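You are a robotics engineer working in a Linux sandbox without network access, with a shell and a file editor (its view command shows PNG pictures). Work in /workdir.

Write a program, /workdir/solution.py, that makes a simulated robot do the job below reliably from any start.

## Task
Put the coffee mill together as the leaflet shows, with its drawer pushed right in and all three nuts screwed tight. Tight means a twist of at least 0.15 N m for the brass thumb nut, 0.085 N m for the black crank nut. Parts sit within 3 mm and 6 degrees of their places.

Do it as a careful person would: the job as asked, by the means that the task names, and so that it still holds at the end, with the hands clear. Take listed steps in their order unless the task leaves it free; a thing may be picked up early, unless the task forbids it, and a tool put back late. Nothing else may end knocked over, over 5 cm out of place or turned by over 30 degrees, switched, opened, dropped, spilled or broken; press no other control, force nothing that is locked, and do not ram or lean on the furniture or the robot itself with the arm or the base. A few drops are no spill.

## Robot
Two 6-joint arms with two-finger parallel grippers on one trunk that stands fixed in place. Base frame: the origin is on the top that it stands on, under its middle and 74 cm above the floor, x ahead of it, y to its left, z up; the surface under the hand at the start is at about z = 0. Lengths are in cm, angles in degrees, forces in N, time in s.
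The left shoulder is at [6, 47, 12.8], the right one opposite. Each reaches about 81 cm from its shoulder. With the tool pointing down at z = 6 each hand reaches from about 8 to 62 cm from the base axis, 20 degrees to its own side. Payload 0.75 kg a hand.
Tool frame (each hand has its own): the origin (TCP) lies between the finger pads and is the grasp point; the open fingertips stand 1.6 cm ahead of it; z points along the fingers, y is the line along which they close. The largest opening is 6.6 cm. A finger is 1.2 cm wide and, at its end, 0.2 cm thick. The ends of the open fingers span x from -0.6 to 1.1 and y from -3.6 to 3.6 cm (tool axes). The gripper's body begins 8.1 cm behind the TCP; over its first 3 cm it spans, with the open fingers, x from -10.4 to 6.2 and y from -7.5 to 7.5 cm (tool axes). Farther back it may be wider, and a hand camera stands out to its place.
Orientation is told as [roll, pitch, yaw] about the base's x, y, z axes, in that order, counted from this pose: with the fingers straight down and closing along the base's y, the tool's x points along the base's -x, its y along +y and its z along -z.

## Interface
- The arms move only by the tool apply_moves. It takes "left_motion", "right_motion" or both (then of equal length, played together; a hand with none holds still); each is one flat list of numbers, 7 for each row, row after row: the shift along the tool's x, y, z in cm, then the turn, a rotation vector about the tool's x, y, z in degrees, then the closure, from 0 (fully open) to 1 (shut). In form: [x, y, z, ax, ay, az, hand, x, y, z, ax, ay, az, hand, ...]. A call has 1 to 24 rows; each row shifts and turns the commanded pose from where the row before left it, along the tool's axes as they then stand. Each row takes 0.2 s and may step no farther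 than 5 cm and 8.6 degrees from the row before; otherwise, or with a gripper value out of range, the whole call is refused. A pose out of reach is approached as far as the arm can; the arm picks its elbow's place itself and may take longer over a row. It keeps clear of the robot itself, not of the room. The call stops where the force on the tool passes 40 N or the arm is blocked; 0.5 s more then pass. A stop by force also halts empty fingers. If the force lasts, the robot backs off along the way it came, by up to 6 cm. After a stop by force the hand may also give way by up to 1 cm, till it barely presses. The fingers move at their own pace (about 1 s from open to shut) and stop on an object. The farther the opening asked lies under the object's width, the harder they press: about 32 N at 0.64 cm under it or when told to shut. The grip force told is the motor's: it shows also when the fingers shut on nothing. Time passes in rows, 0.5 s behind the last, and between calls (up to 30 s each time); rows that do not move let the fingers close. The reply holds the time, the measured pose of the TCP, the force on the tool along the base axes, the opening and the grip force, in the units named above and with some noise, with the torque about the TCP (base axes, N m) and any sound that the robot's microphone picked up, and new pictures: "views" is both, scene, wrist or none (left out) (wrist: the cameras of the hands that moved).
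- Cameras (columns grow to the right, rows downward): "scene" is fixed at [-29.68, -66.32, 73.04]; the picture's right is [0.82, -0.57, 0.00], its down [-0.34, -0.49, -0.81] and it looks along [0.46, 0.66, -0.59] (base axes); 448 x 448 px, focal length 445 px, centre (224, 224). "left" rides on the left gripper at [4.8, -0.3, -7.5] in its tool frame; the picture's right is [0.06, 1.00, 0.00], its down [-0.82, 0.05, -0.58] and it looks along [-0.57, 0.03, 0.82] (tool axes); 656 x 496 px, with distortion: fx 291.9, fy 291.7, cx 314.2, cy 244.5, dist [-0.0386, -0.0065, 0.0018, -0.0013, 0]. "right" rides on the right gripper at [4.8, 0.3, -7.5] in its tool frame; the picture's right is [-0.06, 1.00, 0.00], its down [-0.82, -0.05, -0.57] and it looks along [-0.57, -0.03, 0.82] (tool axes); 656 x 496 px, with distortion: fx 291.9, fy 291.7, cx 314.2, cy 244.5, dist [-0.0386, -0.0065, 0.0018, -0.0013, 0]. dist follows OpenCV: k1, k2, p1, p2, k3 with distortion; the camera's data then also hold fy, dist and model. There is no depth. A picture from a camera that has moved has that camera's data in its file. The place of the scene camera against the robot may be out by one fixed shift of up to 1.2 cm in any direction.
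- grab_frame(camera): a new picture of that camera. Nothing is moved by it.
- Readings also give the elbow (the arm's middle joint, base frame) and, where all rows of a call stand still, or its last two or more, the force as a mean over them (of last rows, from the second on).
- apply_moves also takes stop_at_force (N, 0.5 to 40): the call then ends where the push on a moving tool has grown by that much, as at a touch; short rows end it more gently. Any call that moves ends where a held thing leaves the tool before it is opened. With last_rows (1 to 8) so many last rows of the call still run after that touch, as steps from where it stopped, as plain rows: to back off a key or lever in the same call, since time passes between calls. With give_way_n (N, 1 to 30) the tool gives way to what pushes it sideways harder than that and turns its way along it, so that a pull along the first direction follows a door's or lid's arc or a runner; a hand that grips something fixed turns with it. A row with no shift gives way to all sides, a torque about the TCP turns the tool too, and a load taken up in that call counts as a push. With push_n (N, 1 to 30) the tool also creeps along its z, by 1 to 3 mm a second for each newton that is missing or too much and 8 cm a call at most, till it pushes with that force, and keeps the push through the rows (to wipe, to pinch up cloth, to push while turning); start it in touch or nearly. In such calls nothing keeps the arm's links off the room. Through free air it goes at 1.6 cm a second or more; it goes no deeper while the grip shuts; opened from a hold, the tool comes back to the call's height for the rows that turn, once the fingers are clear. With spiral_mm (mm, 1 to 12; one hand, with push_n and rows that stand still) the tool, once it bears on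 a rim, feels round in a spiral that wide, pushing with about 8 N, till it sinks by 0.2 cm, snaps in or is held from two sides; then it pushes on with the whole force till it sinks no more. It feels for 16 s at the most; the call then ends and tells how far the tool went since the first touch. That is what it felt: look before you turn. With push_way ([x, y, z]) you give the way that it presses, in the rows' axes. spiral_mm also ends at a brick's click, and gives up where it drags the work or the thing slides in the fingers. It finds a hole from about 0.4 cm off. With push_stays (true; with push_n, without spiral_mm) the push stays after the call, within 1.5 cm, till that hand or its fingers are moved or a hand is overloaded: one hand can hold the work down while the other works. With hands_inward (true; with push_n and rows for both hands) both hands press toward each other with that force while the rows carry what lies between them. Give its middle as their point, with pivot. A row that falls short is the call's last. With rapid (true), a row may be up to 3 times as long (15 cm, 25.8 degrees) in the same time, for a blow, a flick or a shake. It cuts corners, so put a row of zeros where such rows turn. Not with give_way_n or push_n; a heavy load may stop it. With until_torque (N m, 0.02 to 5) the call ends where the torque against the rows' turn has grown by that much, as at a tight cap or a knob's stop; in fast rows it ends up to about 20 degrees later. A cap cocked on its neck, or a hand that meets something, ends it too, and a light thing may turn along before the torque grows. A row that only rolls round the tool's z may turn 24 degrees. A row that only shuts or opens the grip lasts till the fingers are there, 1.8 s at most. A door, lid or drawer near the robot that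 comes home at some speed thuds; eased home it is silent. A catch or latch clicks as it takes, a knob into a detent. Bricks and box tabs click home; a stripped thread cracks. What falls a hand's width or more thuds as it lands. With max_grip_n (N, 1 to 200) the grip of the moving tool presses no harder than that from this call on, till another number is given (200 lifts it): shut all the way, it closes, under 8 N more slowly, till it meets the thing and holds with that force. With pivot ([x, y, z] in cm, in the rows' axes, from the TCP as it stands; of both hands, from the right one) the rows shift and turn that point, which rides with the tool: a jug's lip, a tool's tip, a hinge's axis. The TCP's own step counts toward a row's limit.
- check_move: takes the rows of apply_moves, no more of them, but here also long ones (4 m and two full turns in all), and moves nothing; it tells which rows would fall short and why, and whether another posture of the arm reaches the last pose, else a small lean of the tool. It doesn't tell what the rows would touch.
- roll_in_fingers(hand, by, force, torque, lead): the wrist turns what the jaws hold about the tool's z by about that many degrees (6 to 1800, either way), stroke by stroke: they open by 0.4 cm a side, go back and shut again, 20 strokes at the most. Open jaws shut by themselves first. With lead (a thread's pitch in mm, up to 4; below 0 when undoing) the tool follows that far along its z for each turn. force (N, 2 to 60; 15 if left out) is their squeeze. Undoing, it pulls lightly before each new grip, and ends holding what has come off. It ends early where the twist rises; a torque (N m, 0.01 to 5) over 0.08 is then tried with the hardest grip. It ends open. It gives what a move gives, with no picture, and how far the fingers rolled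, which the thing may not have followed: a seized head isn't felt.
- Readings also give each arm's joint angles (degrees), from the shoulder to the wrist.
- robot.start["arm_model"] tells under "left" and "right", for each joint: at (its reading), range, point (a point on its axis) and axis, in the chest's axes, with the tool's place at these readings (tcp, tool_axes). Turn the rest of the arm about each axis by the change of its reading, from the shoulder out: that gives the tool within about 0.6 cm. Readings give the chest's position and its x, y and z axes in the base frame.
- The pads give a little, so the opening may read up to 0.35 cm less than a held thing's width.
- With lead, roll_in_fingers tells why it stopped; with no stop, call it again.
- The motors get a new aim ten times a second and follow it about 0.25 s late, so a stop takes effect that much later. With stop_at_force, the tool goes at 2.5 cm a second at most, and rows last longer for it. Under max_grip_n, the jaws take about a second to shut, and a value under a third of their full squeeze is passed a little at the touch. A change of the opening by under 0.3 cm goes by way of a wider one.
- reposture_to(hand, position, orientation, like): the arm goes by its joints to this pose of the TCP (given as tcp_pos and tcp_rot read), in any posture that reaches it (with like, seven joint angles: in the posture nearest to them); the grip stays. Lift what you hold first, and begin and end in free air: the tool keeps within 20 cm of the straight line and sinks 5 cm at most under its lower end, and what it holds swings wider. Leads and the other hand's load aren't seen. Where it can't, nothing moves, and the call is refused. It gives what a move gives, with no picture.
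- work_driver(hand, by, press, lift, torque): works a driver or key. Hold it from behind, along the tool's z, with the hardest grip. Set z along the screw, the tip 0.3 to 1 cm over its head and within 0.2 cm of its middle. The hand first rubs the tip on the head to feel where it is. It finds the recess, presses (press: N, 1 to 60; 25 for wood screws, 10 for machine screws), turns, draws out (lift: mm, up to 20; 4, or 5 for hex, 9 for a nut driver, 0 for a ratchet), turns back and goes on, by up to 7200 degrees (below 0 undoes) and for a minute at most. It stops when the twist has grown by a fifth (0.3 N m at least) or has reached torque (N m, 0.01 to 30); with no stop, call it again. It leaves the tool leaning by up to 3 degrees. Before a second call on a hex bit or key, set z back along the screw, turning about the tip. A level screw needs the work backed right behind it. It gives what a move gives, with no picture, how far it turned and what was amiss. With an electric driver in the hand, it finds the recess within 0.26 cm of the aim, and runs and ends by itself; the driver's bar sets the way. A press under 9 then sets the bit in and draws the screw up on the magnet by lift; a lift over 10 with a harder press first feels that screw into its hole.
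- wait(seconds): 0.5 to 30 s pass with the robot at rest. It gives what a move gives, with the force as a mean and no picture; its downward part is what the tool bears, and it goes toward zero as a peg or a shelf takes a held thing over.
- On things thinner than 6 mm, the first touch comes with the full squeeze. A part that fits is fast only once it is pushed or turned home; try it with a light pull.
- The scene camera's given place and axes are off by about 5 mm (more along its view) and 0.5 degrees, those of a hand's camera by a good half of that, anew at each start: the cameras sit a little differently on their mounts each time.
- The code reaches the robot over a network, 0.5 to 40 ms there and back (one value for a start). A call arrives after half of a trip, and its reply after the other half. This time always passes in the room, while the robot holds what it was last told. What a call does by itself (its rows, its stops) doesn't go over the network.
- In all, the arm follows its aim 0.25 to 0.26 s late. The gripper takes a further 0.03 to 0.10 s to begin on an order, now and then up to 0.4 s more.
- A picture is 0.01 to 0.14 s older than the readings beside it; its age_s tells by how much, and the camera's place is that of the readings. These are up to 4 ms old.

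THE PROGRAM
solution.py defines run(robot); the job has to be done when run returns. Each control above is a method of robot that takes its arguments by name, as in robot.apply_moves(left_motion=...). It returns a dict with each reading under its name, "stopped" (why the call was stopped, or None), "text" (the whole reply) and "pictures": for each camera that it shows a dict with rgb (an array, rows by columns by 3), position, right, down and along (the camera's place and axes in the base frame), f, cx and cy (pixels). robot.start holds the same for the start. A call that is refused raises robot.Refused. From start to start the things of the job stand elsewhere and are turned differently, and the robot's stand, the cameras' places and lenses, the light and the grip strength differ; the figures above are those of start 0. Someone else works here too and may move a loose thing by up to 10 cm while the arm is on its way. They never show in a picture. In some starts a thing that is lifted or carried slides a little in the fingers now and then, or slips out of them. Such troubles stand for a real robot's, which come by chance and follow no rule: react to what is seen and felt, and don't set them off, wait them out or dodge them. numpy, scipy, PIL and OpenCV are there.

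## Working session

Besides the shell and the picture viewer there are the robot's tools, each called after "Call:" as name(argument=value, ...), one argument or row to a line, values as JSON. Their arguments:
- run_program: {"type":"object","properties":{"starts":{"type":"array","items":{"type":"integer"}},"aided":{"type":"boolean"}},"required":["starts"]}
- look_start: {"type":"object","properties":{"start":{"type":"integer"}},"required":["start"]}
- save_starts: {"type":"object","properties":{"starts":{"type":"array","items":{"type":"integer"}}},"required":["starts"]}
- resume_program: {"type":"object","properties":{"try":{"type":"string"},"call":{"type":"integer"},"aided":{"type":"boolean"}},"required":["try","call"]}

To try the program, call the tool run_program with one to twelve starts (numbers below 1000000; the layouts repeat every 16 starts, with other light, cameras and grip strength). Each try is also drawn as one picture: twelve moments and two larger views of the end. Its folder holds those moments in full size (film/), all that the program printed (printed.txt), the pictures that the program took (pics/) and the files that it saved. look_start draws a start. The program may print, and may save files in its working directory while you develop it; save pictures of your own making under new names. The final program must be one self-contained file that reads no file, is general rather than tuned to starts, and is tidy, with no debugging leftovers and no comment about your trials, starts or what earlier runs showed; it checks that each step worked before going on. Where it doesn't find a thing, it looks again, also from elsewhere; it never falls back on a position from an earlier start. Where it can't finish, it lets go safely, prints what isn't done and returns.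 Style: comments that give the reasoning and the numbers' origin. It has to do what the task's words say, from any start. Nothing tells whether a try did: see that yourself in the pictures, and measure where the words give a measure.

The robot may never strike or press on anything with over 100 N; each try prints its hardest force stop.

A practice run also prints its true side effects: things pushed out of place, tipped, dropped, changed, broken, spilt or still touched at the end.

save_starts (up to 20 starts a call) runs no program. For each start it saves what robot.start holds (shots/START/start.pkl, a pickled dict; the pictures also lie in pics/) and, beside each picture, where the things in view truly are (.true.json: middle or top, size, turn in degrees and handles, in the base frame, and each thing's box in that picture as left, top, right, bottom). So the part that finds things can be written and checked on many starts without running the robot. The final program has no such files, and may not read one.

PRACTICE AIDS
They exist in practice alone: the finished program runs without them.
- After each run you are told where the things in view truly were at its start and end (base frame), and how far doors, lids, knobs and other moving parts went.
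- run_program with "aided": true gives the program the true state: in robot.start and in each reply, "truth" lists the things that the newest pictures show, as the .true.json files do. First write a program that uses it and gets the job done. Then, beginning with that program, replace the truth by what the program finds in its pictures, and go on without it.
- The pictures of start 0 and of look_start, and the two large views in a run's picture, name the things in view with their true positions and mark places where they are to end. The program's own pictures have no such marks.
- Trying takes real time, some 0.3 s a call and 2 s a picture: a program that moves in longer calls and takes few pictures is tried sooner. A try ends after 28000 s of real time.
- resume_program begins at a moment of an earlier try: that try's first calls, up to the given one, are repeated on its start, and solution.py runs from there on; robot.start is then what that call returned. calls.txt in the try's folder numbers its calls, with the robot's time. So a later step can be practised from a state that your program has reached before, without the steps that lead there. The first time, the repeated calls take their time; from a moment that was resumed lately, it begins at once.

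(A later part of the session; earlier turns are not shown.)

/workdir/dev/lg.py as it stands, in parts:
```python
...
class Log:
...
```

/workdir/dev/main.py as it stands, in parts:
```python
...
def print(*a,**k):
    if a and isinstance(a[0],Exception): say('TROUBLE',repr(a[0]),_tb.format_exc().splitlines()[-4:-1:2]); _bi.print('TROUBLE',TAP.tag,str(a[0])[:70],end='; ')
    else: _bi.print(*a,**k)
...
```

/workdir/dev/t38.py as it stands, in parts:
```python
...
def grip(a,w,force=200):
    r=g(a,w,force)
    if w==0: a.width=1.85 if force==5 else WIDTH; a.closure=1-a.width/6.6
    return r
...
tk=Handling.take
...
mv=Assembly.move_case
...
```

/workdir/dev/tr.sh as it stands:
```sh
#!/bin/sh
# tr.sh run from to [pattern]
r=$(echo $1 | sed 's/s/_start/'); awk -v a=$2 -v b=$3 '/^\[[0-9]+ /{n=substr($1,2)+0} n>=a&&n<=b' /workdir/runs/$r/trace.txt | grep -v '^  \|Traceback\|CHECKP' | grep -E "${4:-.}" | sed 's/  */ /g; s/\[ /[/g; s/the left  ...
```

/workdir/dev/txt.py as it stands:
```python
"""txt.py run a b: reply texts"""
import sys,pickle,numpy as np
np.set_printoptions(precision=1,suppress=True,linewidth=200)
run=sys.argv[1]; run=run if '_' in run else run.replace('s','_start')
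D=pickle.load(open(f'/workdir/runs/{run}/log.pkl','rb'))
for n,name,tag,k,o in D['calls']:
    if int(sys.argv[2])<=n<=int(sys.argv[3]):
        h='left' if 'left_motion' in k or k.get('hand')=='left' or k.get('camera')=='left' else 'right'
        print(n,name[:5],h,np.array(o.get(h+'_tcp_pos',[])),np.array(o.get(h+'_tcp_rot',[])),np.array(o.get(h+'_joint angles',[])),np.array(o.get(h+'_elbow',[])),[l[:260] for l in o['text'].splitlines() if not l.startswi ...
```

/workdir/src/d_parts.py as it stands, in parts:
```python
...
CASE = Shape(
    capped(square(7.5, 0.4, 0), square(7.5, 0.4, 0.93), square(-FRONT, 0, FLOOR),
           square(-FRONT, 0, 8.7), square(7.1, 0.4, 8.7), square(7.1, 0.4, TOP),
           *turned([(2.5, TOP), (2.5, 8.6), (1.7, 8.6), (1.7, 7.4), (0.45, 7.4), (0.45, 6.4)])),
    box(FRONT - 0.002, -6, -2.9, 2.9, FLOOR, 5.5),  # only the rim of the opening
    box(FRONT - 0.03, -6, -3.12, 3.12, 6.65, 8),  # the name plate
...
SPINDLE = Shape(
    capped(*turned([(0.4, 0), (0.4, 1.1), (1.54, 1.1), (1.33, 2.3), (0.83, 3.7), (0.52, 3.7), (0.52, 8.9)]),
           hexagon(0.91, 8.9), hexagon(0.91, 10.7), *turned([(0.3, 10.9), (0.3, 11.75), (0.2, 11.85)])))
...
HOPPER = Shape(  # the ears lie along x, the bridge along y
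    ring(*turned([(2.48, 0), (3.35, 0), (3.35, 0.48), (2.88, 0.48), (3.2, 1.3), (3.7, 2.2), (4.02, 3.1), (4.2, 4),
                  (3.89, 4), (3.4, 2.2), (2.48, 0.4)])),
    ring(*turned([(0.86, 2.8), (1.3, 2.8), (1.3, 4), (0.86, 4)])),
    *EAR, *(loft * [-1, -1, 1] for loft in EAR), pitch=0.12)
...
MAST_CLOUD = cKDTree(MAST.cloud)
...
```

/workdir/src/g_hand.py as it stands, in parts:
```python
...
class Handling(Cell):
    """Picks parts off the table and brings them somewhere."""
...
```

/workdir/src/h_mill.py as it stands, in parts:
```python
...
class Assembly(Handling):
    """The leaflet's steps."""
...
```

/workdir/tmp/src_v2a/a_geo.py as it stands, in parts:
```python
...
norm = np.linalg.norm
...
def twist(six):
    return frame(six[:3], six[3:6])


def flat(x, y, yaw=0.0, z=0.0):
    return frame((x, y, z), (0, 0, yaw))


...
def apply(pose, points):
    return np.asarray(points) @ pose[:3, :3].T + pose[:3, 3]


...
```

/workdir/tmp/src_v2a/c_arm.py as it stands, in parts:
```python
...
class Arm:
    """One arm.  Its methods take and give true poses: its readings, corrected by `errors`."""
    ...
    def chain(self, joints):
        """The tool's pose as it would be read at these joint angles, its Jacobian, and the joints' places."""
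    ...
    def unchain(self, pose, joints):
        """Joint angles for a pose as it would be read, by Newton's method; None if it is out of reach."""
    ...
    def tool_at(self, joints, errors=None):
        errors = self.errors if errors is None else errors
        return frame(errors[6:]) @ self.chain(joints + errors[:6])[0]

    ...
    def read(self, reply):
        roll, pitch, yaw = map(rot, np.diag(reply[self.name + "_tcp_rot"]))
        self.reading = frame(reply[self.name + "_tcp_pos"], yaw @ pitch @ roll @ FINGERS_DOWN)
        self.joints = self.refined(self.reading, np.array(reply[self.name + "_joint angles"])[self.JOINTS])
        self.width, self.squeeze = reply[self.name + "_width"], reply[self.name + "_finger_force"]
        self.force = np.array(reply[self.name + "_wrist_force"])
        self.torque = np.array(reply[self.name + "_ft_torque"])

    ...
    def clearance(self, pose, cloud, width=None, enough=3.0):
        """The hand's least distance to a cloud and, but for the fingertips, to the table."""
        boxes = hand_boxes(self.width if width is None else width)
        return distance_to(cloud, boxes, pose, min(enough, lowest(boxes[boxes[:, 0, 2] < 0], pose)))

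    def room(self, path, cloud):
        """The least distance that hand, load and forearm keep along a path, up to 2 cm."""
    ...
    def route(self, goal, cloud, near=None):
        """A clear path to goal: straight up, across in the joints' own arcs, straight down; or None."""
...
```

```bash
cd /workdir; grep -n "DONE" runs/039_start138/trace.txt | cut -c1-60 | tail -3; a=$(grep "DONE ring burr" runs/039_start138/trace.txt | sed 's/^\[\([0-9]*\).*/\1/'); W=170 sh dev/tr.sh 039s138 $a $((a+150)) | head -70
```

```text
88:[236 241] DONE spindle cpu 22
123:[304 305] DONE ring burr cpu 23
163:[392 386] DONE hopper cpu 27
[304 305] sight -> (17.43 -0.12 0.04 y0.2 t0.1) 0.86 TRUE [17.9, -0.2] y-90 t0 z0.0
[304 305] inspect -> fit 0.80/383 [-0.03 -0.08 0.12 -0.33 0.01 -0.04] ring burr (-0.05 -0.06 8.72 y-15.0 t0.3) TRUE [17.9, -0.3] y-110 t0 z8.6
[304 305] inspect -> fit 0.65/322 [0.01 -0.01 -0.03 -0.38 0.18 0.66] spindle (-0.03 -0.01 6.36 y-149.1 t0.5) TRUE [17.9, -0.3] y90 t0 z6.3
[304 305] check_seat left ring burr -> True (17.37 -0.17 8.76 y-14.9 t0.4)
[304 305] DONE ring burr cpu 23
[310 310] reach_for -> left (0.09 -0.34 4.58 y-75.0 t0.0)
[311 310] spot left hopper -> 0.10 (24.29 21.96 -0.04 y82.4 t0.0) 0.82 TRUE [24.8, 21.9] y-98 t0 z0.0
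[314 313] glide -> True (1.1, 1.5) [-0.06 -0.13 1.1 0.01 0.16 -0.24] F [0. -0. 4.]
[315 313] spot left hopper -> 0.05 (24.33 21.96 -0.01 y82.4 t0.0) 0.77 TRUE [24.8, 21.9] y-98 t0 z0.0
[320 318] glide -> True (0,) [0.01 0.05 0.01 -0.03 -0.26 -0.01] F [1. -1. 4.]
[323 320] TROUBLE Trouble('the hopper has left the fingers') [' ~~~~~~~~~~~~~~~^^^^^', ' raise Trouble(f"the {thing.name} has left the fingers")']
[333 331] FIND hopper 0 0.76/0.76
[333 331] seek hopper -> None (24.50 22.05 -0.09 y83.8 t0.0) TRUE [24.9, 22.0] y-97 t0 z0.0
[336 334] reach_for -> left (0.09 -0.34 4.58 y-75.0 t0.0)
[337 334] spot left hopper -> 0.14 (24.36 22.04 -0.05 y84.0 t0.0) 0.80 TRUE [24.9, 22.0] y-97 t0 z0.0
[340 337] glide -> True (1.1, 1.5) [0.02 0.05 1.09 0.25 -0.02 -0.06] F [1. -0. 4.]
[341 337] spot left hopper -> 0.01 (24.36 22.05 -0.01 y83.9 t0.0) 0.77 TRUE [24.9, 22.0] y-97 t0 z0.0
[345 341] glide -> True (0,) [-0.04 0.07 -0.13 0.13 0.16 0.16] F [-0. 1. 1.]
[348 343] check_load -> fit 0.74/847 [0. 0.01 -0.01 0.1 -0.33 0.07] w2.67 grasp [0.32 -0.01 4.44] TRUE [24.8, 22.1] y-97 t0 z2.3
[348 343] pick -> True 0 TRUE [24.8, 22.1] y-97 t0 z2.3
[354 350] check_load -> fit 0.70/847 [0. -0. -0.01 0.14 0.31 -0.12] w2.67 grasp [0.34 -0.02 4.42] TRUE [18.0, -0.5] y135 t2 z18.7
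[354 350] sight -> (17.44 -0.08 0.08 y0.3 t0.0) 0.76 TRUE [17.9, -0.2] y-90 t0 z0.0
[359 356] glide -> True (8.600000000000001,) [0.03 0.12 8.54 0.17 -0.01 -0. ] F [5. -22. 4.] TRUE [18.0, -0.2] y135 t0 z18.4
[360 356] check_load -> fit 0.69/847 [-0. -0. 0. -0.01 0.01 -0.04] w2.67 grasp [0.34 -0.02 4.42] TRUE [18.0, -0.2] y135 t0 z18.4
[360 356] sight -> (17.45 -0.04 0.06 y0.3 t0.2) 0.78 TRUE [17.9, -0.2] y-90 t0 z0.0
[367 363] glide -> True (8.600000000000001,) [-0.02 0.06 8.73 0.03 0.03 -0.2 ] F [-1. 6. -3.] TRUE [17.9, -0.2] y134 t0 z18.6
[367 363] line_up -> (17.30 -0.45 14.49 y-119.5 t0.4)
[372 367] glide -> True (3.0999999999999996, 1.2) [-0.02 0.03 3.04 0.2 -0.06 -0.19] F [3. -19. 1.] TRUE [17.9, -0.2] y135 t0 z12.9
[373 367] check_load -> fit 0.73/835 [0. 0. 0.01 0.08 -0.17 -0.04] w2.66 grasp [0.33 -0.02 4.43] TRUE [17.9, -0.2] y135 t0 z12.9
[373 367] sight -> (17.47 -0.13 0.06 y0.2 t0.1) 0.92 TRUE [17.9, -0.2] y-90 t0 z0.0
[378 372] glide -> True (1.95,) [-0.05 0.07 1.87 0. 0.03 -0.14] F [0. -3. 2.] TRUE [17.9, -0.2] y134 t0 z11.8
[379 372] check_load -> fit 0.71/812 [-0. 0. 0. -0.04 -0.05 -0.01] w2.66 grasp [0.33 -0.02 4.43] TRUE [17.9, -0.2] y134 t0 z11.8
[379 372] sight -> (17.43 -0.08 0.04 y0.2 t0.1) 0.89 TRUE [17.9, -0.2] y-90 t0 z0.0
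[385 378] glide -> True (1.95,) [-0.03 0. 1.9 0.08 0.1 -0.06] F [2. -9. 1.] TRUE [17.9, -0.2] y135 t0 z11.8
[385 378] line_up -> (17.24 -0.40 14.47 y-119.6 t0.6)
[387 382] press -> None {} (17.22 -0.36 14.56 y-119.6 t1.1) F [3. -11. 2.] TRUE [17.9, -0.2] y135 t0 z10.0 []
[388 382] check_load -> fit 0.68/742 [0. 0. 0. 0.28 0.42 -0.32] w2.66 grasp [0.36 -0.03 4.43] TRUE [17.9, -0.2] y135 t0 z10.0
[388 382] sight -> (17.47 -0.07 0.07 y0.1 t0.4) 0.79 TRUE [17.9, -0.2] y-90 t0 z0.0
[388 382] SUNK 0.086 [-0.01 0.02 0.05 -0.49 -0.2 0.52] TRUE [17.9, -0.2] y135 t0 z10.0
[392 386] sight -> (17.44 -0.03 0.03 y0.4 t0.3) 0.77 TRUE [17.9, -0.2] y-90 t0 z0.0
[392 386] inspect -> fit 0.80/841 [-0.03 -0.02 0.07 -0.74 -0.27 0.14] hopper (-0.04 0.01 10.07 y-44.9 t0.8) TRUE [17.9, -0.2] y135 t0 z10.0
[392 386] inspect -> fit 0.62/173 [-0. 0. -0.01 0.35 -0.07 -0.36] spindle (-0.03 -0.01 6.36 y-149.4 t0.2) TRUE [17.9, -0.3] y90 t0 z6.3
[392 386] check_seat left hopper -> True (17.41 -0.07 10.10 y-44.5 t0.6)
[392 386] DONE hopper cpu 27
[396 392] reach_for -> left (0.40 -0.40 2.58 y-45.0 t12.0)
[397 392] spot left thumb nut -> 0.19 (1.34 -7.39 0.21 y-0.7 t0.0) 0.74 TRUE [1.9, -7.5] y-65 t0 z0.0
[400 395] glide -> True (1.1, 1.5) [0.14 0.02 0.89 0.17 -0.09 -0.05] F [-0. -4. 3.]
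[401 395] spot left thumb nut -> 0.03 (1.31 -7.38 0.24 y-0.1 t0.0) 0.72 TRUE [1.9, -7.5] y-65 t0 z0.0
[404 398] glide -> True (0,) [0.06 0.04 -0.02 0.1 -0.01 -0.1 ] F [2. 17. -1.]
[407 401] check_load -> fit 0.70/157 [-0.06 0.02 -0.05 -0.09 -1.45 -0.26] w1.95 grasp [-0.1 0.02 2.56] TRUE [1.9, -7.6] y-65 t0 z2.6
[407 401] pick -> True 0 TRUE [1.9, -7.6] y-65 t0 z2.6
[410 405] DROPPED thumb nut (1.71 -7.87 5.69 y-44.2 t11.8) TRUE [1.9, -7.6] y-62 t0 z0.0
[412 408] TROUBLE Trouble('the thumb nut has left the fingers') [' ~~~~~~~~~~~~^^^^^', ' raise Trouble(f"the {thing.name} has left the fingers")']
[423 426] FIND thumb nut 0 0.79/0.79
[437 445] FIND thumb nut 0 0.82/0.82
[437 445] examine thumb nut -> None 0 (1.32 -7.24 0.10 y-1.0 t0.0) TRUE [0.9, -16.3] y-61 t0 z0.0
[437 445] seek thumb nut -> None (1.32 -7.24 0.10 y-1.0 t0.0) TRUE [0.9, -16.3] y-61 t0 z0.0
[437 445] reach_for -> None
[449 464] reach_for -> right (-0.23 -0.88 2.28 y-105.0 t35.0)
[450 464] spot right thumb nut -> 0.08 (1.40 -7.26 0.26 y-1.3 t0.0) 0.69 TRUE [1.9, -7.6] y-62 t0 z0.0
[453 467] glide -> True (1.1, 1.5) [-0.05 0.02 1.15 0.06 0.25 0.1 ] F [-2. 1. 3.]
[454 467] spot right thumb nut -> 0.03 (1.39 -7.23 0.30 y-1.3 t0.0) 0.77 TRUE [1.9, -7.6] y-62 t0 z0.0
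```

```bash
cd /workdir && for s in 144 146 149; do echo "== $s"; W=140 sh dev/tr.sh 039s$s 0 9999 'DROPPED|examine|PUT|STOP|TROUB' | cut -c1-130 | head -24; done; W=150 sh dev/tr.sh 039s146 0 9999 'GAP|TROUBLE.*drawer'
```

```text
== 144
[366 360] DROPPED thumb nut (9.42 -7.89 8.55 y0.3 t31.4) TRUE [11.2, -9.0] y-119 t83 z-0.6
[368 362] TROUBLE Trouble('the thumb nut has left the fingers') [' ~~~~~~~~~~~~^^^^^', ' raise Trouble(f"the {thing.name} has left
[387 391] examine thumb nut -> None 2 (11.62 -9.19 0.07 y-39.4 t0.0) TRUE [11.2, -9.0] y-119 t83 z-0.6
[387 391] TROUBLE Trouble('the thumb nut could not be picked up') [' arm=_take(s,thing,choose,leans)', ' raise Trouble(f"the {thin
[406 427] examine thumb nut -> None 2 (11.61 -9.16 0.07 y-39.7 t0.0) TRUE [11.2, -9.0] y-119 t83 z-0.6
[406 427] TROUBLE Trouble('the thumb nut could not be picked up') [' arm=_take(s,thing,choose,leans)', ' raise Trouble(f"the {thin
[425 463] examine thumb nut -> None 2 (11.61 -9.15 0.05 y-40.1 t0.0) TRUE [11.2, -9.0] y-119 t83 z-0.6
[425 463] TROUBLE Trouble('the thumb nut could not be picked up') [' arm=_take(s,thing,choose,leans)', ' raise Trouble(f"the {thin
[444 497] examine thumb nut -> None 2 (11.59 -9.16 0.07 y-39.6 t0.0) TRUE [11.2, -9.0] y-119 t83 z-0.6
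[444 497] TROUBLE Trouble('the thumb nut could not be picked up') [' arm=_take(s,thing,choose,leans)', ' raise Trouble(f"the {thin
[463 530] examine thumb nut -> None 2 (11.60 -9.14 0.05 y-39.8 t0.0) TRUE [11.2, -9.0] y-119 t83 z-0.6
[463 530] TROUBLE Trouble('the thumb nut could not be picked up') [' arm=_take(s,thing,choose,leans)', ' raise Trouble(f"the {thin
== 146
[96 102] PUT drawer 0 (18.00 26.00 0.00 y-90.0 t0.0) TRUE [18.0, 21.9] y179 t0 z0.0
[146 168] PUT thumb nut 0 (14.00 -32.00 0.00 y90.0 t0.0) TRUE [13.5, -32.0] y17 t0 z0.0
[324 346] TROUBLE Trouble('the drawer does not go right in') [' ~^^', ' raise Trouble("the drawer does not go right in")']
[550 559] DROPPED thumb nut (14.45 -28.70 7.63 y-164.5 t46.6) TRUE [14.6, -29.0] y89 t83 z-0.6
[552 562] TROUBLE Trouble('the thumb nut has left the fingers') [' ~~~~~~~~~~~~^^^^^', ' raise Trouble(f"the {thing.name} has left
[572 592] examine thumb nut -> None 2 (15.33 -28.86 0.06 y10.3 t0.0) TRUE [14.6, -29.0] y89 t83 z-0.6
[602 625] PUT thumb nut 0 (18.00 -26.00 0.00 y-150.0 t0.0) TRUE [17.6, -26.0] y-116 t0 z0.0
[617 645] examine thumb nut -> None 0 (18.05 -25.95 0.09 y-0.3 t0.0) TRUE [17.6, -26.0] y-116 t0 z0.0
[641 680] examine thumb nut -> None 0 (17.20 -20.53 0.09 y-1.1 t0.0) TRUE [16.8, -20.6] y-117 t0 z0.0
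[723 820] STOP the torque grew by the amount asked; the commanded pose is now the measured one
[757 857] DROPPED thumb nut (-0.47 -21.16 10.88 y147.1 t15.1) TRUE [2.5, -25.3] y157 t180 z0.0
[759 860] TROUBLE Trouble('the thumb nut has left the fingers') [' ~~~~~~~~~~~~^^^^^', ' raise Trouble(f"the {thing.name} has left
[777 889] examine thumb nut -> None 3 (2.83 -25.32 0.10 y-4.2 t0.0) TRUE [2.5, -25.3] y157 t180 z0.0
[843 961] PUT thumb nut 1 (18.27 -26.00 0.00 y0.0 t0.0) TRUE [17.7, -26.3] y89 t90 z-0.4
[859 982] examine thumb nut -> None 1 (18.37 -26.16 0.07 y-0.2 t0.0) TRUE [17.7, -26.3] y89 t90 z-0.4
[889 1016] PUT thumb nut 0 (14.00 -32.00 0.00 y-90.0 t0.0) TRUE [13.5, -32.1] y31 t0 z0.0
[916 1049] examine thumb nut -> None 0 (14.00 -32.07 0.07 y0.0 t0.0) TRUE [13.5, -32.1] y31 t0 z0.0
[936 1070] STOP the held thing left the tool; the commanded pose is now the measured one
[936 1070] TROUBLE Trouble('the held thing left the tool; the commanded pose is now the measured one') [' ~~~~~~~~~~^^^^^^^^^^^^^^
[937 1070] TROUBLE Trouble('the thumb nut has left the fingers') [' ~~~~~~~~~~~~~~~^^^^^', ' raise Trouble(f"the {thing.name} has 
[956 1099] examine thumb nut -> None 0 (16.56 -27.16 0.09 y-0.3 t0.0) TRUE [16.1, -27.2] y4 t0 z0.0
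[986 1144] STOP SANK; the commanded pose is now the measured one
[1029 1236] STOP the torque grew by the amount asked; the commanded pose is now the measured one
[1072 1275] DROPPED bush (8.04 -20.76 11.87 y134.8 t26.5) TRUE [7.7, -20.4] y-146 t90 z-0.4
== 149
[354 355] DROPPED thumb nut (2.18 -8.62 8.45 y-62.0 t7.6) TRUE [4.8, -13.2] y128 t180 z0.0
[356 358] TROUBLE Trouble('the thumb nut has left the fingers') [' ~~~~~~~~~~~~^^^^^', ' raise Trouble(f"the {thing.name} has left
[378 390] examine thumb nut -> None 3 (4.35 -13.20 0.05 y1.4 t0.0) TRUE [4.8, -13.2] y128 t180 z0.0
[408 428] PUT thumb nut 1 (13.76 -24.14 0.00 y-150.0 t0.0) TRUE [14.3, -24.0] y119 t90 z-0.2
[423 448] examine thumb nut -> None 1 (13.81 -23.99 0.01 y-149.8 t0.0) TRUE [14.3, -24.0] y119 t90 z-0.2
[452 485] PUT thumb nut 0 (24.00 -24.00 0.00 y-30.0 t0.0) TRUE [24.3, -24.5] y-109 t0 z0.0
[468 511] examine thumb nut -> None 0 (24.08 -24.21 0.01 y-1.4 t0.0) TRUE [24.3, -24.5] y-109 t0 z0.0
[544 656] STOP the torque grew by the amount asked; the commanded pose is now the measured one
[576 690] DROPPED thumb nut (-1.69 -14.29 10.56 y104.7 t33.0) TRUE [-2.1, -14.9] y4 t81 z-0.6
[578 693] TROUBLE Trouble('the thumb nut has left the fingers') [' ~~~~~~~~~~~~^^^^^', ' raise Trouble(f"the {thing.name} has left
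[597 721] examine thumb nut -> None 2 (-2.46 -15.24 0.00 y-79.4 t0.0) TRUE [-2.1, -14.9] y4 t81 z-0.6
[626 754] PUT thumb nut 2 (13.77 -24.13 0.00 y-150.0 t0.0) TRUE [14.3, -24.2] y-66 t81 z-0.6
[656 782] PUT thumb nut 0 (24.00 -24.00 0.00 y-30.0 t0.0) TRUE [24.3, -24.4] y25 t0 z0.0
[671 810] examine thumb nut -> None 0 (24.06 -24.07 0.01 y-0.4 t0.0) TRUE [24.3, -24.4] y25 t0 z0.0
[739 938] STOP the torque grew by the amount asked; the commanded pose is now the measured one
[775 974] DROPPED bush (5.19 -24.22 12.00 y90.0 t21.9) TRUE [5.2, -33.7] y178 t90 z-0.2
[777 976] TROUBLE Trouble('the bush has left the fingers') [' ~~~~~~~~~~~~^^^^^', ' raise Trouble(f"the {thing.name} has left the 
[794 1007] examine bush -> None 1 (5.13 -33.07 -0.04 y88.0 t0.0) TRUE [5.2, -33.7] y178 t90 z-0.2
[794 1007] TROUBLE Trouble('the bush could not be picked up') [' arm=_take(s,thing,choose,leans)', ' raise Trouble(f"the {thing.na
[824 1056] examine bush -> None 1 (5.15 -33.06 -0.04 y89.9 t0.0) TRUE [5.2, -33.7] y178 t90 z-0.2
[824 1056] TROUBLE Trouble('the bush could not be picked up') [' arm=_take(s,thing,choose,leans)', ' raise Trouble(f"the {thing.na
[854 1106] examine bush -> None 1 (5.12 -33.06 -0.05 y88.9 t0.0) TRUE [5.2, -33.7] y178 t90 z-0.2
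[854 1106] TROUBLE Trouble('the bush could not be picked up') [' arm=_take(s,thing,choose,leans)', ' raise Trouble(f"the {thing.na
[884 1156] examine bush -> None 1 (5.13 -33.06 -0.02 y88.7 t0.0) TRUE [5.2, -33.7] y178 t90 z-0.2
[250 278] GAP 9.369 TRUE [13.8, 5.7] y-117 t2 z0.9 TRUE [23.6, 0.9] y-114 t0 z0.0
[270 296] GAP 7.217 TRUE [14.8, 6.7] y-122 t2 z0.9 TRUE [24.0, 1.3] y-119 t0 z0.0
[283 307] GAP 8.589 TRUE [15.3, 6.9] y-123 t2 z0.9 TRUE [24.1, 1.4] y-120 t0 z0.0
[304 326] GAP 6.952 TRUE [17.2, 7.3] y-124 t1 z1.0 TRUE [24.8, 1.9] y-126 t0 z0.0
[324 346] TROUBLE Trouble('the drawer does not go right in') [' ~^^', ' raise Trouble("the drawer does not go right in")']
[333 358] GAP 0.189 TRUE [22.8, 3.4] y-126 t0 z1.2 TRUE [24.8, 1.9] y-126 t0 z0.0
[348 371] GAP 0.200 TRUE [22.8, 3.4] y-126 t0 z1.2 TRUE [24.8, 1.9] y-126 t0 z0.0
```

```bash
cd /workdir && W=170 sh dev/tr.sh 039s138 455 545 | head -50; cd dev; python - <<'P'
from lg import *
L=Log('039_start138'); last=None
for c in L.calls:
    for t in c[4].get('truth') or []:
        if 'iron' in t['name'] and c[0]>385 and (t['centre'],t['tilt'])!=last: last=(t['centre'],t['tilt']); print(c[0],c[1],last)
print([d['n'] for d in L.log if d['n']>405][:30])
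P
```

```text
[459 472] glide -> True (0,) [-0.01 0.1 -0.04 0.32 0.14 0.19] F [2. -6. 3.]
[463 474] check_load -> fit 0.82/145 [0.04 -0. 0.01 0.04 1. 0.29] w1.95 grasp [-0.51 -0. 2.32] TRUE [1.7, -8.4] y-62 t1 z0.1
[463 474] pick -> True 0 TRUE [1.7, -8.4] y-62 t1 z0.1
[469 483] check_load -> fit 0.79/146 [-0.01 -0.02 0.04 0.05 0.41 0.46] w1.94 grasp [-0.5 -0.02 2.37] TRUE [22.3, -36.1] y119 t2 z2.5
[474 488] glide -> True (0.3, 0.6) [-0.02 -0.08 0.27 -0.66 0.24 -0.24] F [-2. 0. 3.] TRUE [22.7, -36.2] y119 t1 z0.1
[475 489] press -> None {} (22.19 -35.20 2.40 y75.3 t34.4) F [-1. 1. 7.] TRUE [22.7, -36.1] y119 t1 z0.0 []
[477 492] put_down right -> None
[478 492] PUT thumb nut 0 (22.00 -36.00 0.00 y180.0 t0.0) TRUE [22.7, -36.1] y119 t0 z0.0
[481 496] reach_for -> right (0.06 -0.10 2.73 y-60.0 t12.0)
[482 496] spot right thumb nut -> 0.23 (21.78 -36.02 0.03 y-179.4 t0.0) 0.86 TRUE [22.7, -36.1] y119 t0 z0.0
[485 499] glide -> True (1.1, 1.5) [0. -0.01 1.09 -0.09 0.16 -0.18] F [0. -0. 5.]
[486 499] spot right thumb nut -> 0.01 (21.78 -36.03 0.02 y-179.2 t0.0) 0.82 TRUE [22.7, -36.1] y119 t0 z0.0
[490 503] glide -> True (0,) [0.02 -0.02 0.02 -0.16 0.1 0.09] F [1. -0. 5.]
[493 505] check_load -> fit 0.79/164 [0.08 -0. 0.02 -0.02 -0.34 -0.08] w1.97 grasp [0.79 -0. 2.7 ] TRUE [22.7, -36.2] y119 t0 z2.5
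[493 505] pick -> True 0 TRUE [22.7, -36.2] y119 t0 z2.5
[497 512] check_load -> fit 0.82/163 [0. -0. 0.02 0.03 0.11 -0.28] w1.97 grasp [0.79 -0.01 2.71] TRUE [12.0, 5.4] y104 t2 z11.8
[497 512] TROUBLE Trouble('the mill is not where it was') [" r=f(s,*a,**k); say(name,_show(a) if args else '','->',_show(r),*(extra(s,r,*a,**k) if extra else ())); return
[511 528] find_case -> None (17.44 -0.07 0.00 y0.4 t0.0) TRUE [18.0, -0.2] y-90 t0 z0.0
[518 532] check_load -> fit 0.72/156 [0.01 0.01 0. -0.15 0.12 0.43] w1.97 grasp [0.81 0.01 2.71] TRUE [18.9, -32.7] y-62 t0 z2.9
[523 537] glide -> True (0.3, 0.6) [0.05 0.05 0.33 0.27 0.07 -0.1 ] F [-0. 1. 5.] TRUE [18.8, -32.1] y-62 t1 z0.3
[524 539] press -> None {} (18.14 -32.16 2.97 y-61.0 t11.7) F [0. 1. 5.] TRUE [18.8, -32.1] y-62 t1 z0.1 []
[526 541] put_down right -> None
[527 541] PUT thumb nut 0 (18.00 -32.00 0.00 y0.0 t0.0) TRUE [18.8, -32.1] y-62 t0 z0.0
[527 541] TROUBLE Trouble('the thumb nut lay wrong in the fingers') [' ~~~~~~~~~~^^^^^^^^^^^^^^^^^^^^^^^^^^^^^^^^^^', ' raise Trouble(f"the {part.name} lay wrong in the f
[536 556] reach_for -> right (-0.10 0.06 2.73 y150.0 t12.0)
[537 556] spot right thumb nut -> 0.08 (17.93 -31.96 0.03 y-0.9 t0.0) 0.88 TRUE [18.8, -32.1] y-62 t0 z0.0
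[540 559] glide -> True (1.1, 1.5) [0.01 0.05 1.08 -0.01 -0.15 0.19] F [1. 2. 5.]
[541 559] spot right thumb nut -> 0.04 (17.90 -31.93 0.01 y-2.1 t0.0) 0.90 TRUE [18.8, -32.1] y-62 t0 z0.0
386 apply_moves ([17.9, -0.1, 13.5], 0)
387 apply_moves ([17.9, -0.2, 12.0], 0)
415 apply_moves ([18.7, 0.5, 12.5], 10)
[407, 410, 420, 423, 431, 434, 437, 450, 454, 463, 469, 478, 482, 486, 493, 497, 508, 511, 518, 527, 537, 541, 549, 554, 565, 572, 581, 591, 595, 602]
```

```bash
cd /workdir && python dev/txt.py 039s138 393 424 | grep -v "check\|grab" | cut -c1-170; cd dev; python - <<'P'
from lg import *
L=Log('039_start138')
for c in L.calls:
    if 392<=c[0]<=421 and c[1]!='check_move':
        print(c[0],c[1],c[4].get('left_wrist_force'),[(t['centre'],t['tilt']) for t in c[4].get('truth') or [] if 'iron' in t['name']],len(c[3].get('left_motion',[]))//7,len(c[3].get('right_motion',[]))//7)
P
cd ..; python dev/show.py -n -s0.8 039s138:508,497; ls runs/039_start138/film
```

```text
396 apply left [ 2.1 -8.2  4.9] [  1.   11.8 -44.5] [91.2 56.7  0.  33.1  8.  99.1 47.2] [ 5.1 18.8 24.4] []
398 apply left [ 2.  -8.2  5. ] [ -0.4  11.1 -44.7] [91.2 54.1  0.  37.6  8.3 95.6 46.7] [ 5.5 19.6 25.6] []
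399 apply left [ 2.1 -8.2  4.1] [ -0.2  10.9 -44.5] [91.2 54.7  0.  38.5  8.2 94.2 46.7] [ 5.5 19.1 25.4] []
400 apply left [ 2.  -8.1  3.5] [  0.   11.3 -44.6] [91.2 54.9  0.  39.   8.2 93.9 46.5] [ 5.3 18.9 25.1] []
402 apply left [ 1.9 -8.   2.9] [  0.1  11.6 -44.8] [91.2 54.9  0.  40.4  8.4 92.8 46.2] [ 5.3 18.9 25.1] []
403 apply left [ 1.9 -8.2  2.9] [ -0.4  11.1 -45.1] [91.2 54.9  0.  40.2  8.3 92.4 45.9] [ 5.3 18.9 25.1] []
404 apply left [ 1.9 -8.1  2.7] [ -0.1  11.3 -45.1] [91.2 55.   0.  40.4  8.3 92.3 45.9] [ 5.2 19.2 24.9] []
405 apply left [ 1.9 -8.1  2.7] [ -0.1  11.3 -45. ] [91.3 55.   0.  40.4  8.3 92.4 46.1] [ 5.2 19.2 24.9] []
406 apply left [ 1.9 -8.2  5.3] [ -0.3  11.2 -45.1] [91.3 54.5  0.  36.5  8.3 96.6 46.6] [ 5.2 19.3 24.9] []
408 apply left [ 1.9 -8.2  5.6] [ -0.5  11.  -45.1] [91.3 54.2  0.  36.5  8.3 96.6 46.7] [ 5.5 19.3 25.7] []
409 wait right [ 32.1 -41.6  21.3] [-3.3 -3.4 12. ] [ 14.3 -19.6   0.  113.1  -3.5  83.3   2.7] [  1.7 -48.1  42.9] []
411 apply left [ 1.9 -8.2 10.5] [ -0.4  11.1 -45.1] [ 91.3  57.8   0.   20.    8.8 109.4  48.6] [ 5.1 18.6 23.7] []
412 apply left [ 1.8 -8.2 10.5] [ -0.4  11.3 -45. ] [ 91.3  58.1   0.   19.4   9.  109.8  48.8] [ 5.3 18.4 23.9] []
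413 apply left [ 1.8 -8.2 10.5] [ -0.3  11.3 -44.9] [ 91.3  58.5   0.   18.5   9.  110.4  49. ] [ 5.2 18.4 23.4] []
415 apply left [34.9 33.7 24.5] [ -1.7   1.2 -18.6] [23.6 -7.1  0.  94.9  1.8 93.4  5. ] [ 7.8 46.2 43.3] []
416 apply left [31.8 41.1 20.2] [ -0.6   0.9 -14.8] [ 12.4 -16.9   0.  112.8   0.5  85.1  -2.5] [ 2.9 47.6 43.1] []
417 apply right [ 32.1 -41.6  21.3] [-3.3 -3.4 12. ] [ 14.3 -19.6   0.  113.1  -3.5  83.3   2.7] [  1.7 -48.1  42.9] []
419 apply right [ -1.1 -10.5  19. ] [-1.7 -4.6 49.3] [103.5   1.9   0.   95.2  -4.7  81.7  54.9] [  4.4 -40.3  42.6] []
422 apply right [ 5.7 -9.9 20.3] [ -4.6   1.  139.3] [ 92.5   0.7   0.   94.1  -4.   82.6 -46.4] [  5.6 -40.6  42.5] []
392 grab_frame None [([17.9, -0.2, 12.0], 0)] 0 0
396 apply_moves [-0.9, -26.2, -0.5] [([17.9, -0.2, 12.0], 0)] 18 0
397 grab_frame None [([17.9, -0.2, 12.0], 0)] 0 0
398 apply_moves [-0.2, -25.6, -0.4] [([17.9, -0.2, 12.0], 0)] 2 0
399 apply_moves [0.2, -1.3, 3.3] [([17.9, -0.2, 12.0], 0)] 2 0
400 apply_moves [-0.4, -4.5, 3.1] [([17.9, -0.2, 12.0], 0)] 2 0
401 grab_frame None [([17.9, -0.2, 12.0], 0)] 0 0
402 apply_moves [0.2, -21.6, -0.7] [([17.9, -0.2, 12.0], 0)] 2 0
403 apply_moves [0.8, 15.9, 0.2] [([17.9, -0.2, 12.0], 0)] 2 0
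404 apply_moves [1.6, 16.8, -0.6] [([17.9, -0.2, 12.0], 0)] 2 0
405 apply_moves [0.2, 6.2, 1.4] [([17.9, -0.2, 12.0], 0)] 1 0
406 apply_moves [0.0, -13.4, -5.0] [([17.9, -0.2, 12.0], 0)] 4 0
407 grab_frame None [([17.9, -0.2, 12.0], 0)] 0 0
408 apply_moves [0.4, -14.6, -2.0] [([17.9, -0.2, 12.0], 0)] 1 0
409 wait [0.0, -12.8, -1.4] [([17.9, -0.2, 12.0], 0)] 0 0
410 grab_frame None [([17.9, -0.2, 12.0], 0)] 0 0
411 apply_moves [0.3, 15.4, -2.4] [([17.9, -0.2, 12.0], 0)] 3 0
412 apply_moves [0.6, 9.6, 0.0] [([17.9, -0.2, 12.0], 0)] 1 0
413 apply_moves [0.5, -7.6, 1.8] [([17.9, -0.2, 12.0], 0)] 1 0
415 apply_moves [8.9, -4.3, 4.2] [([18.7, 0.5, 12.5], 10)] 24 0
416 apply_moves [1.0, -0.9, 4.6] [([18.7, 0.5, 12.5], 10)] 7 0
417 apply_moves [0.0, 0.6, 4.8] [([18.7, 0.5, 12.5], 10)] 0 1
419 apply_moves [-0.7, -0.1, 2.1] [([18.7, 0.5, 12.5], 10)] 0 20
420 grab_frame None [([18.7, 0.5, 12.5], 10)] 0 0
00_0s.png
01_25s.png
02_50s.png
03_96s.png
04_124s.png
05_158s.png
06_198s.png
07_249s.png
08_310s.png
09_433s.png
10_539s.png
11_650s.png
```

View /workdir/tmp/m.png

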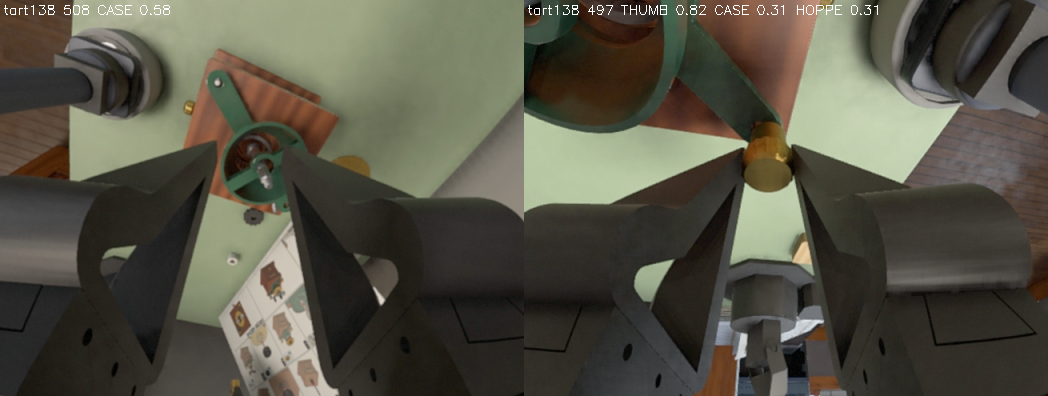

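```bash
cd /workdir/dev && cat t56.py | head -30; cat > t60.py <<'P'
from lg import *
L=Log('039_start138'); a=L.arms['left']; a.errors=[d for d in L.log if d['name']=='left'][-1]['errors']
C={c[0]:c for c in L.calls}
a.read(C[413][4]); print(a.joints,a.width,C[414][4]['text'])
case=flat(17.44,-.05,.3)
cl={'hopper':cKDTree(apply(case@flat(0,0,-45,10),HOPPER.cloud)),'spindle':cKDTree(apply(case@flat(0,0,0,6.4),SPINDLE.cloud)),'case':cKDTree(apply(case,CASE.cloud)),'mast':MAST_CLOUD}
rows=np.reshape(C[415][3]['left_motion'],(-1,7)); P=a.reading; j=a.joints
for r in rows:
    P=P@twist(r[:6]); j=a.unchain(P,j); T=a.tool_at(j); pl=a.chain(j+a.errors[:6])[2]
    print(j.round(0),T[:3,3].round(1),{k:(round(a.clearance(T,c,enough=9),1),round(float(c.query(np.linspace(pl[2],pl[4],12))[0].min()),1)) for k,c in cl.items()})
P
python t60.py | sed 's/np.float64//g' | head -20
```

```text
from t26 import *
def restore(run,n):
    run=run.replace('s','_start'); ck=pickle.load(open(f'/workdir/runs/{run}/ck_{n}.pkl','rb')); r=R(); r.start=ck['start']; c=Assembly(r); c.surveyed=True
    for a,d in zip(c.arms,ck['state'][1:3]): a.errors=d['errors']; a.joints=d['joints']
    for t,d in zip([c.case,c.leaflet,*c.loose],ck['state'][3:]): t.pose=d['pose']
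    return c
if __name__=='__main__':
  c=restore('035s106',128); t=min(c.thumb_nuts,key=lambda t:norm(t.pose[:2,3])); a=c.right; cloud=c.cloud(but=[t]); print(t.pose[:3,3],a.errors)
  for lean in (12,24,30,35,45,-24,-30,-35,-45):
    out=[]
    for yaw in range(-180,180,15):
        p=t.pose@t.hold(yaw,lean); j=a.joints_for(p)
        if j is None: continue
        r=a.clearance(p,cloud,3.66); B=hand_boxes(3.66); m=[distance_to(MAST_CLOUD,B[k:k+1],a.chain(j)[0],3) for k in range(len(B))]
        if min(r,*m)>-.3: out.append('%d: %.2f %.2f(b%d) j%s'%(yaw,r,min(m),np.argmin(m),j[3:].round()))
    print(lean,*out,sep='\n   ')
[ 91.32  58.82  17.97   8.99 110.63  49.03] 1.38 every row is in reach
[ 88.  55.  22.   9. 110.  47.] [ 4.6 -7.7 12.4] {'hopper': (6.4, 16.3), 'spindle': (6.7, 15.1), 'case': (3.7, 17.0), 'mast': (4.5, 11.5)}
[ 86.  52.  25.   8. 109.  45.] [ 7.3 -7.2 13.5] {'hopper': (4.6, 16.9), 'spindle': (5.0, 14.8), 'case': (2.9, 18.0), 'mast': (6.3, 14.0)}
[ 83.  50.  28.   8. 108.  43.] [10.  -6.5 14.5] {'hopper': (3.1, 17.7), 'spindle': (4.4, 15.0), 'case': (2.8, 19.1), 'mast': (8.3, 16.5)}
[ 80.  47.  31.   8. 108.  42.] [12.6 -5.6 15.5] {'hopper': (1.6, 18.7), 'spindle': (3.6, 15.6), 'case': (3.9, 20.5), 'mast': (9, 18.8)}
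[ 77.  44.  34.   7. 107.  40.] [15.1 -4.6 16.5] {'hopper': (1.0, 19.9), 'spindle': (1.5, 16.6), 'case': (4.8, 22.0), 'mast': (9, 21.2)}
[ 75.  42.  37.   7. 106.  38.] [17.5 -3.4 17.5] {'hopper': (1.9, 21.1), 'spindle': (0.2, 17.8), 'case': (5.8, 23.5), 'mast': (9, 23.4)}
[ 72.  39.  40.   6. 106.  36.] [19.8 -2.  18.4] {'hopper': (2.8, 22.4), 'spindle': (1.3, 19.2), 'case': (6.7, 25.1), 'mast': (9, 25.6)}
[ 69.  36.  44.   6. 105.  34.] [21.9 -0.4 19.2] {'hopper': (3.6, 23.7), 'spindle': (2.5, 20.9), 'case': (7.4, 26.8), 'mast': (9, 27.7)}
[ 66.  33.  47.   6. 104.  33.] [23.9  1.2 20. ] {'hopper': (4.8, 25.2), 'spindle': (4.3, 22.6), 'case': (8.4, 28.2), 'mast': (9, 29.8)}
[ 63.  31.  50.   5. 103.  31.] [25.8  3.1 20.8] {'hopper': (6.3, 26.6), 'spindle': (6.6, 24.4), 'case': (9, 29.3), 'mast': (9, 31.7)}
[ 61.  28.  53.   5. 103.  29.] [27.5  5.  21.5] {'hopper': (8.3, 28.1), 'spindle': (9, 26.2), 'case': (9, 30.5), 'mast': (9, 33.6)}
[ 58.  25.  56.   5. 102.  27.] [29.1  7.  22.2] {'hopper': (9, 29.7), 'spindle': (9, 28.0), 'case': (9, 31.8), 'mast': (9, 35.3)}
[ 55.  22.  59.   4. 101.  25.] [30.5  9.1 22.8] {'hopper': (9, 31.2), 'spindle': (9, 29.9), 'case': (9, 33.0), 'mast': (9, 37.0)}
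[ 52.  20.  62.   4. 101.  24.] [31.7 11.3 23.3] {'hopper': (9, 32.8), 'spindle': (9, 31.7), 'case': (9, 34.3), 'mast': (9, 38.6)}
[ 49.  17.  66.   4. 100.  22.] [32.8 13.5 23.8] {'hopper': (9, 34.4), 'spindle': (9, 33.5), 'case': (9, 35.6), 'mast': (9, 40.0)}
[47. 14. 69.  3. 99. 20.] [33.6 15.8 24.2] {'hopper': (9, 35.9), 'spindle': (9, 35.3), 'case': (9, 36.8), 'mast': (9, 41.3)}
[44. 11. 72.  3. 99. 18.] [34.3 18.1 24.6] {'hopper': (9, 37.4), 'spindle': (9, 37.0), 'case': (9, 38.1), 'mast': (9, 42.5)}
[41.  9. 75.  3. 98. 16.] [34.8 20.4 24.9] {'hopper': (9, 38.9), 'spindle': (9, 38.6), 'case': (9, 39.3), 'mast': (9, 43.6)}
[38.  6. 78.  2. 97. 15.] [35.2 22.7 25.1] {'hopper': (9, 40.3), 'spindle': (9, 40.2), 'case': (9, 40.5), 'mast': (9, 44.6)}
```

```bash
cd /workdir/dev && cat t38.py; cat t26.py | head -60; cat par.sh
```

```text
"""whole job on the kinematic stand-in, with vision stubbed: t38.py layouts..."""
from t26 import *
S.say=lambda *a:None; S._true=lambda n:(); S._txt=lambda r:''
Assembly.sight=lambda s,a,but=():(None,s.case.pose)
class X: pass
def insp(s,v,case,part,*a):
    f=X(); f.pose=s.mounted[part]; f.score=.9; f.x=np.zeros(6); return f
Assembly.inspect=insp; Handling.spot=lambda s,a,t:0; Handling.check_load=lambda s,a,v:None; Arm.look=lambda a:None
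g=Arm.grip; WIDTH=0
def grip(a,w,force=200):
    r=g(a,w,force)
    if w==0: a.width=1.85 if force==5 else WIDTH; a.closure=1-a.width/6.6
    return r
Arm.grip=grip
def press(a,f,d=0,**k): a.slide(raised(a.tool,-d))
Arm.press=press
ro=Arm.roll
def roll(a,angle,adv=0,**k):
    for _ in range(40): ro(a,angle/40,adv/40)
    a.torque=np.array([0,0,.3 if k or angle==2.5 else a.torque[2]]); a.reply={}
Arm.roll=roll
Arm.slack=lambda a:np.zeros(6)
tk=Handling.take
def take(s,t,*a,**k):
    global WIDTH; WIDTH=t.grip.width; arm=tk(s,t,*a,**k); lean=180-tilt_of(arm.tool)
    if lean>3: print('%s:%s%.0f'%(t.name,arm.name[0],lean),end=' ')
    return arm
Handling.take=take
pd=Handling.put_down
def put(s,a):
    t=a.held; pd(s,a); print('PUT',t.name,t.pose[:2,3].round(),'%.0f'%yaw_of(t.pose),end=' ')
Handling.put_down=put
mv=Assembly.move_case
def move(s,g):
    global WIDTH; WIDTH=4.65; print('case',gap(g,s.case.pose)[[0,1,5]].round(),end=' '); return mv(s,g)
Assembly.move_case=move
for a in sys.argv[1:]:
  n=int(a)
  for y in (2,-3):
    if (n,y) in ((1,-3),(12,-3)) and 0: continue
    Cell_rest=Cell.rest; Cell.rest=lambda s,a:None; c=cell(n,y); Cell.rest=Cell_rest; F=c.robot
    if abs(c.case.pose[1,3]-y)>1: continue
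    for arm in c.arms:
        q=arm.joints_for(arm.rest_pose()); T=arm.chain(q)[0]; h=arm.name
        F.o.update({h+'_tcp_pos':T[:3,3],h+'_tcp_rot':fake.Rotation.from_matrix(T[:3,:3]@FINGERS_DOWN).as_euler('xyz',degrees=True),h+'_joint angles':np.insert(q,2,0)}); arm.read(F.o); F.arms[h].read(F.o)
    missing=[t for t in c.loose if t.pose is None]
    Handling.seek=lambda s,t:(_ for _ in ()).throw(Trouble('missing'))
    print('\n',n,y,end=': '); t0=time.time()
    for name,f in c.steps()[1:]:
        t=time.time()
        try: f()
        except Trouble as e: print('!!',name,e,end=' ')
        if time.time()-t>6: print('(%s %.0fs)'%(name,time.time()-t),end=' ')
    print('cpu %.0f'%(time.time()-t0),end='',flush=True)
"""offline feasibility of drawer, fork and grasps over all layouts"""
from lg import *
import time,traceback
def cell(n,y=None):
    r=fake.Fake(S,n); c=Assembly(r); T=layout(n); c.surveyed=True; nuts=list(c.thumb_nuts)
    key={'spindle block':c.block,'spindle':c.spindle,'drawer':c.drawer,'ring burr':c.burr,'iron hopper':c.hopper,'bush':c.bush,'cover':c.cover,'collar':c.collar,'steel crank':c.crank,'crank nut':c.crank_nut,'leaflet':c.leaflet,'case':c.case}
    for k,p in T:
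        t=key.get(k) or (nuts.pop(0) if nuts else None)
        if t: t.pose=p
    if c.block.pose is None and c.spindle.pose is not None: c.block.pose=raised(c.spindle.pose,-.7)
    if c.case.pose is None:
        if y is None: return None
        c.case.pose=flat(18.5,y)
    for a in c.arms: c.rest(a)
    return c
if __name__=='__main__':
  for n in map(int,sys.argv[1:]):
    c=cell(n)
    for c in [c] if c else [cell(n,2),cell(n,-3)]:
        t0=time.time()
        try: g=c.room_for_drawer(c.left)
        except Exception as e: print(n,'FAIL',c.case.pose[1,3],traceback.format_exc()[-100:],[t.name for t in c.loose if t.pose is None]); continue
        here=c.case.pose; c.case.pose=g; G=next(c.grasps(c.drawer,[g@c.drawer_at(OFFERED)],[DRAWER_LEAN]),(c.case,np.eye(4)))
        print(n,'case',here[:2,3],'move',gap(g,here)[[0,1,5]],'drawer',c.drawer.pose[:2,3],'%.0f'%yaw_of(c.drawer.pose),G[0].name,'lean %.0f'%(180-tilt_of(G[1])),'%.1fs'%(time.time()-t0))
#!/bin/sh
# usage: par.sh script  -> runs it over all surveys on two cores
export OMP_NUM_THREADS=1 OPENBLAS_NUM_THREADS=1
L=$(ls /workdir/tmp/sv | sed 's/.pkl//' | sort -n)
python $1 $(echo "$L" | awk 'NR%2') > /workdir/tmp/pa.txt 2>&1 &
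python $1 $(echo "$L" | awk 'NR%2==0') > /workdir/tmp/pb.txt 2>&1; wait; sort -n /workdir/tmp/pa.txt /workdir/tmp/pb.txt
```

```bash
cd /workdir/dev && python - <<'P'
s=open('t38.py').read()
i=s.index('for a in sys.argv[1:]:')
s=s[:i]+'''
tv=Arm.travel
def travel(a,goal,cloud,path=None,near=None):
    path=path or a.route(goal,cloud,near)
    if path is not None:
        P=[a.joints,*path]; ends=[a.tool_at(P[k])[:2,3] for k in (0,-1)]; worst=(9,0)
        for p,q in zip(P,P[1:]):
            for j in np.linspace(p,q,2+int(np.abs(q-p).max())):
                T=a.tool_at(j)
                if min(norm(T[:2,3]-e) for e in ends)>3: worst=min(worst,(round(a.room([j,j],cloud),2),tuple(T[:3,3].round().astype(int).tolist())))
        if worst[0]<.9: print('<%s %s %.2f %s>'%(name,a.name[0],*worst),end=' ')
    return tv(a,goal,cloud,path,near)
Arm.travel=travel
Handling.take=lambda s,t,*a,**k:(globals().update(WIDTH=t.grip.width),tk(s,t,*a,**k))[1]
Handling.put_down=pd
Assembly.move_case=lambda s,g:(globals().update(WIDTH=4.65),mv(s,g))[1]
'''+s[i:]
open('t61.py','w').write(s)
P
export OMP_NUM_THREADS=1 OPENBLAS_NUM_THREADS=1; (timeout 280 python t61.py 0 2 4 6 8 10 12 14 > ../tmp/pa.txt 2>&1 &  timeout 280 python t61.py 1 3 5 7 9 11 13 15 > ../tmp/pb.txt 2>&1; wait); cat ../tmp/pa.txt ../tmp/pb.txt; echo
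```

```text
 0 2: <hands clear r 0.48 (22, -9, 21)> cpu 9
 0 -3: <hands clear r 0.46 (22, -10, 21)> cpu 10
 2 -3: !! finding all parts missing (parts within reach 7s) !! second thumb nut missing <hands clear r 0.45 (22, -10, 21)> cpu 16
 4 2: <hands clear r 0.49 (22, -9, 21)> cpu 13
 4 -3: (parts within reach 6s) <hands clear r 0.46 (22, -10, 21)> cpu 14
 6 2: !! finding all parts missing !! spindle missing <hands clear r 0.48 (22, -9, 21)> cpu 6
 6 -3: !! finding all parts missing !! spindle missing <hands clear r 0.46 (22, -10, 21)> cpu 7
 8 2: <hands clear r 0.48 (22, -9, 21)> cpu 10
 8 -3: <hands clear r 0.46 (22, -10, 21)> cpu 9
 10 2: <drawer l 0.84 (7, 16, 7)> <first thumb nut r 0.74 (18, 3, 20)> <cover r 0.37 (24, 1, 20)> <hands clear r 0.48 (22, -9, 21)> cpu 10
 12 2: cpu 8
 12 -3: cpu 8
 14 2: !! finding all parts missing !! second thumb nut missing !! crank nut missing cpu 5
 14 -3: !! finding all parts missing !! second thumb nut missing !! crank nut missing cpu 6
 1 2: !! finding all parts missing !! ring burr missing <first thumb nut r 0.82 (19, 2, 21)> <hands clear r 0.48 (22, -9, 21)> cpu 8
 1 -3: !! finding all parts missing !! ring burr missing <hands clear r 0.45 (22, -10, 21)> cpu 9
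 3 2: <hands clear r 0.48 (22, -9, 21)> cpu 8
 5 2: <hands clear r 0.48 (22, -9, 21)> cpu 11
 5 -3: <drawer l 0.56 (9, 14, 6)> <spindle l 0.70 (15, 3, 20)> <hands clear r 0.46 (22, -10, 21)> cpu 9
 7 2: <first thumb nut r 0.76 (18, 3, 20)> <hands clear r 0.48 (22, -9, 21)> cpu 11
 7 -3: <hands clear r 0.45 (22, -10, 21)> cpu 14
 9 -3: !! finding all parts missing !! second thumb nut missing <hands clear r 0.46 (22, -10, 21)> cpu 12
 11 2: <hands clear r 0.41 (34, -27, 18)> cpu 15
 11 -3: (parts within reach 7s) <hands clear r 0.46 (22, -10, 21)> cpu 15
 13 2: !! finding all parts missing (parts within reach 8s) !! crank nut missing cpu 14
 15 2: <parts within reach l 0.82 (10, 12, 7)> cpu 9
 15 -3: cpu 8
```

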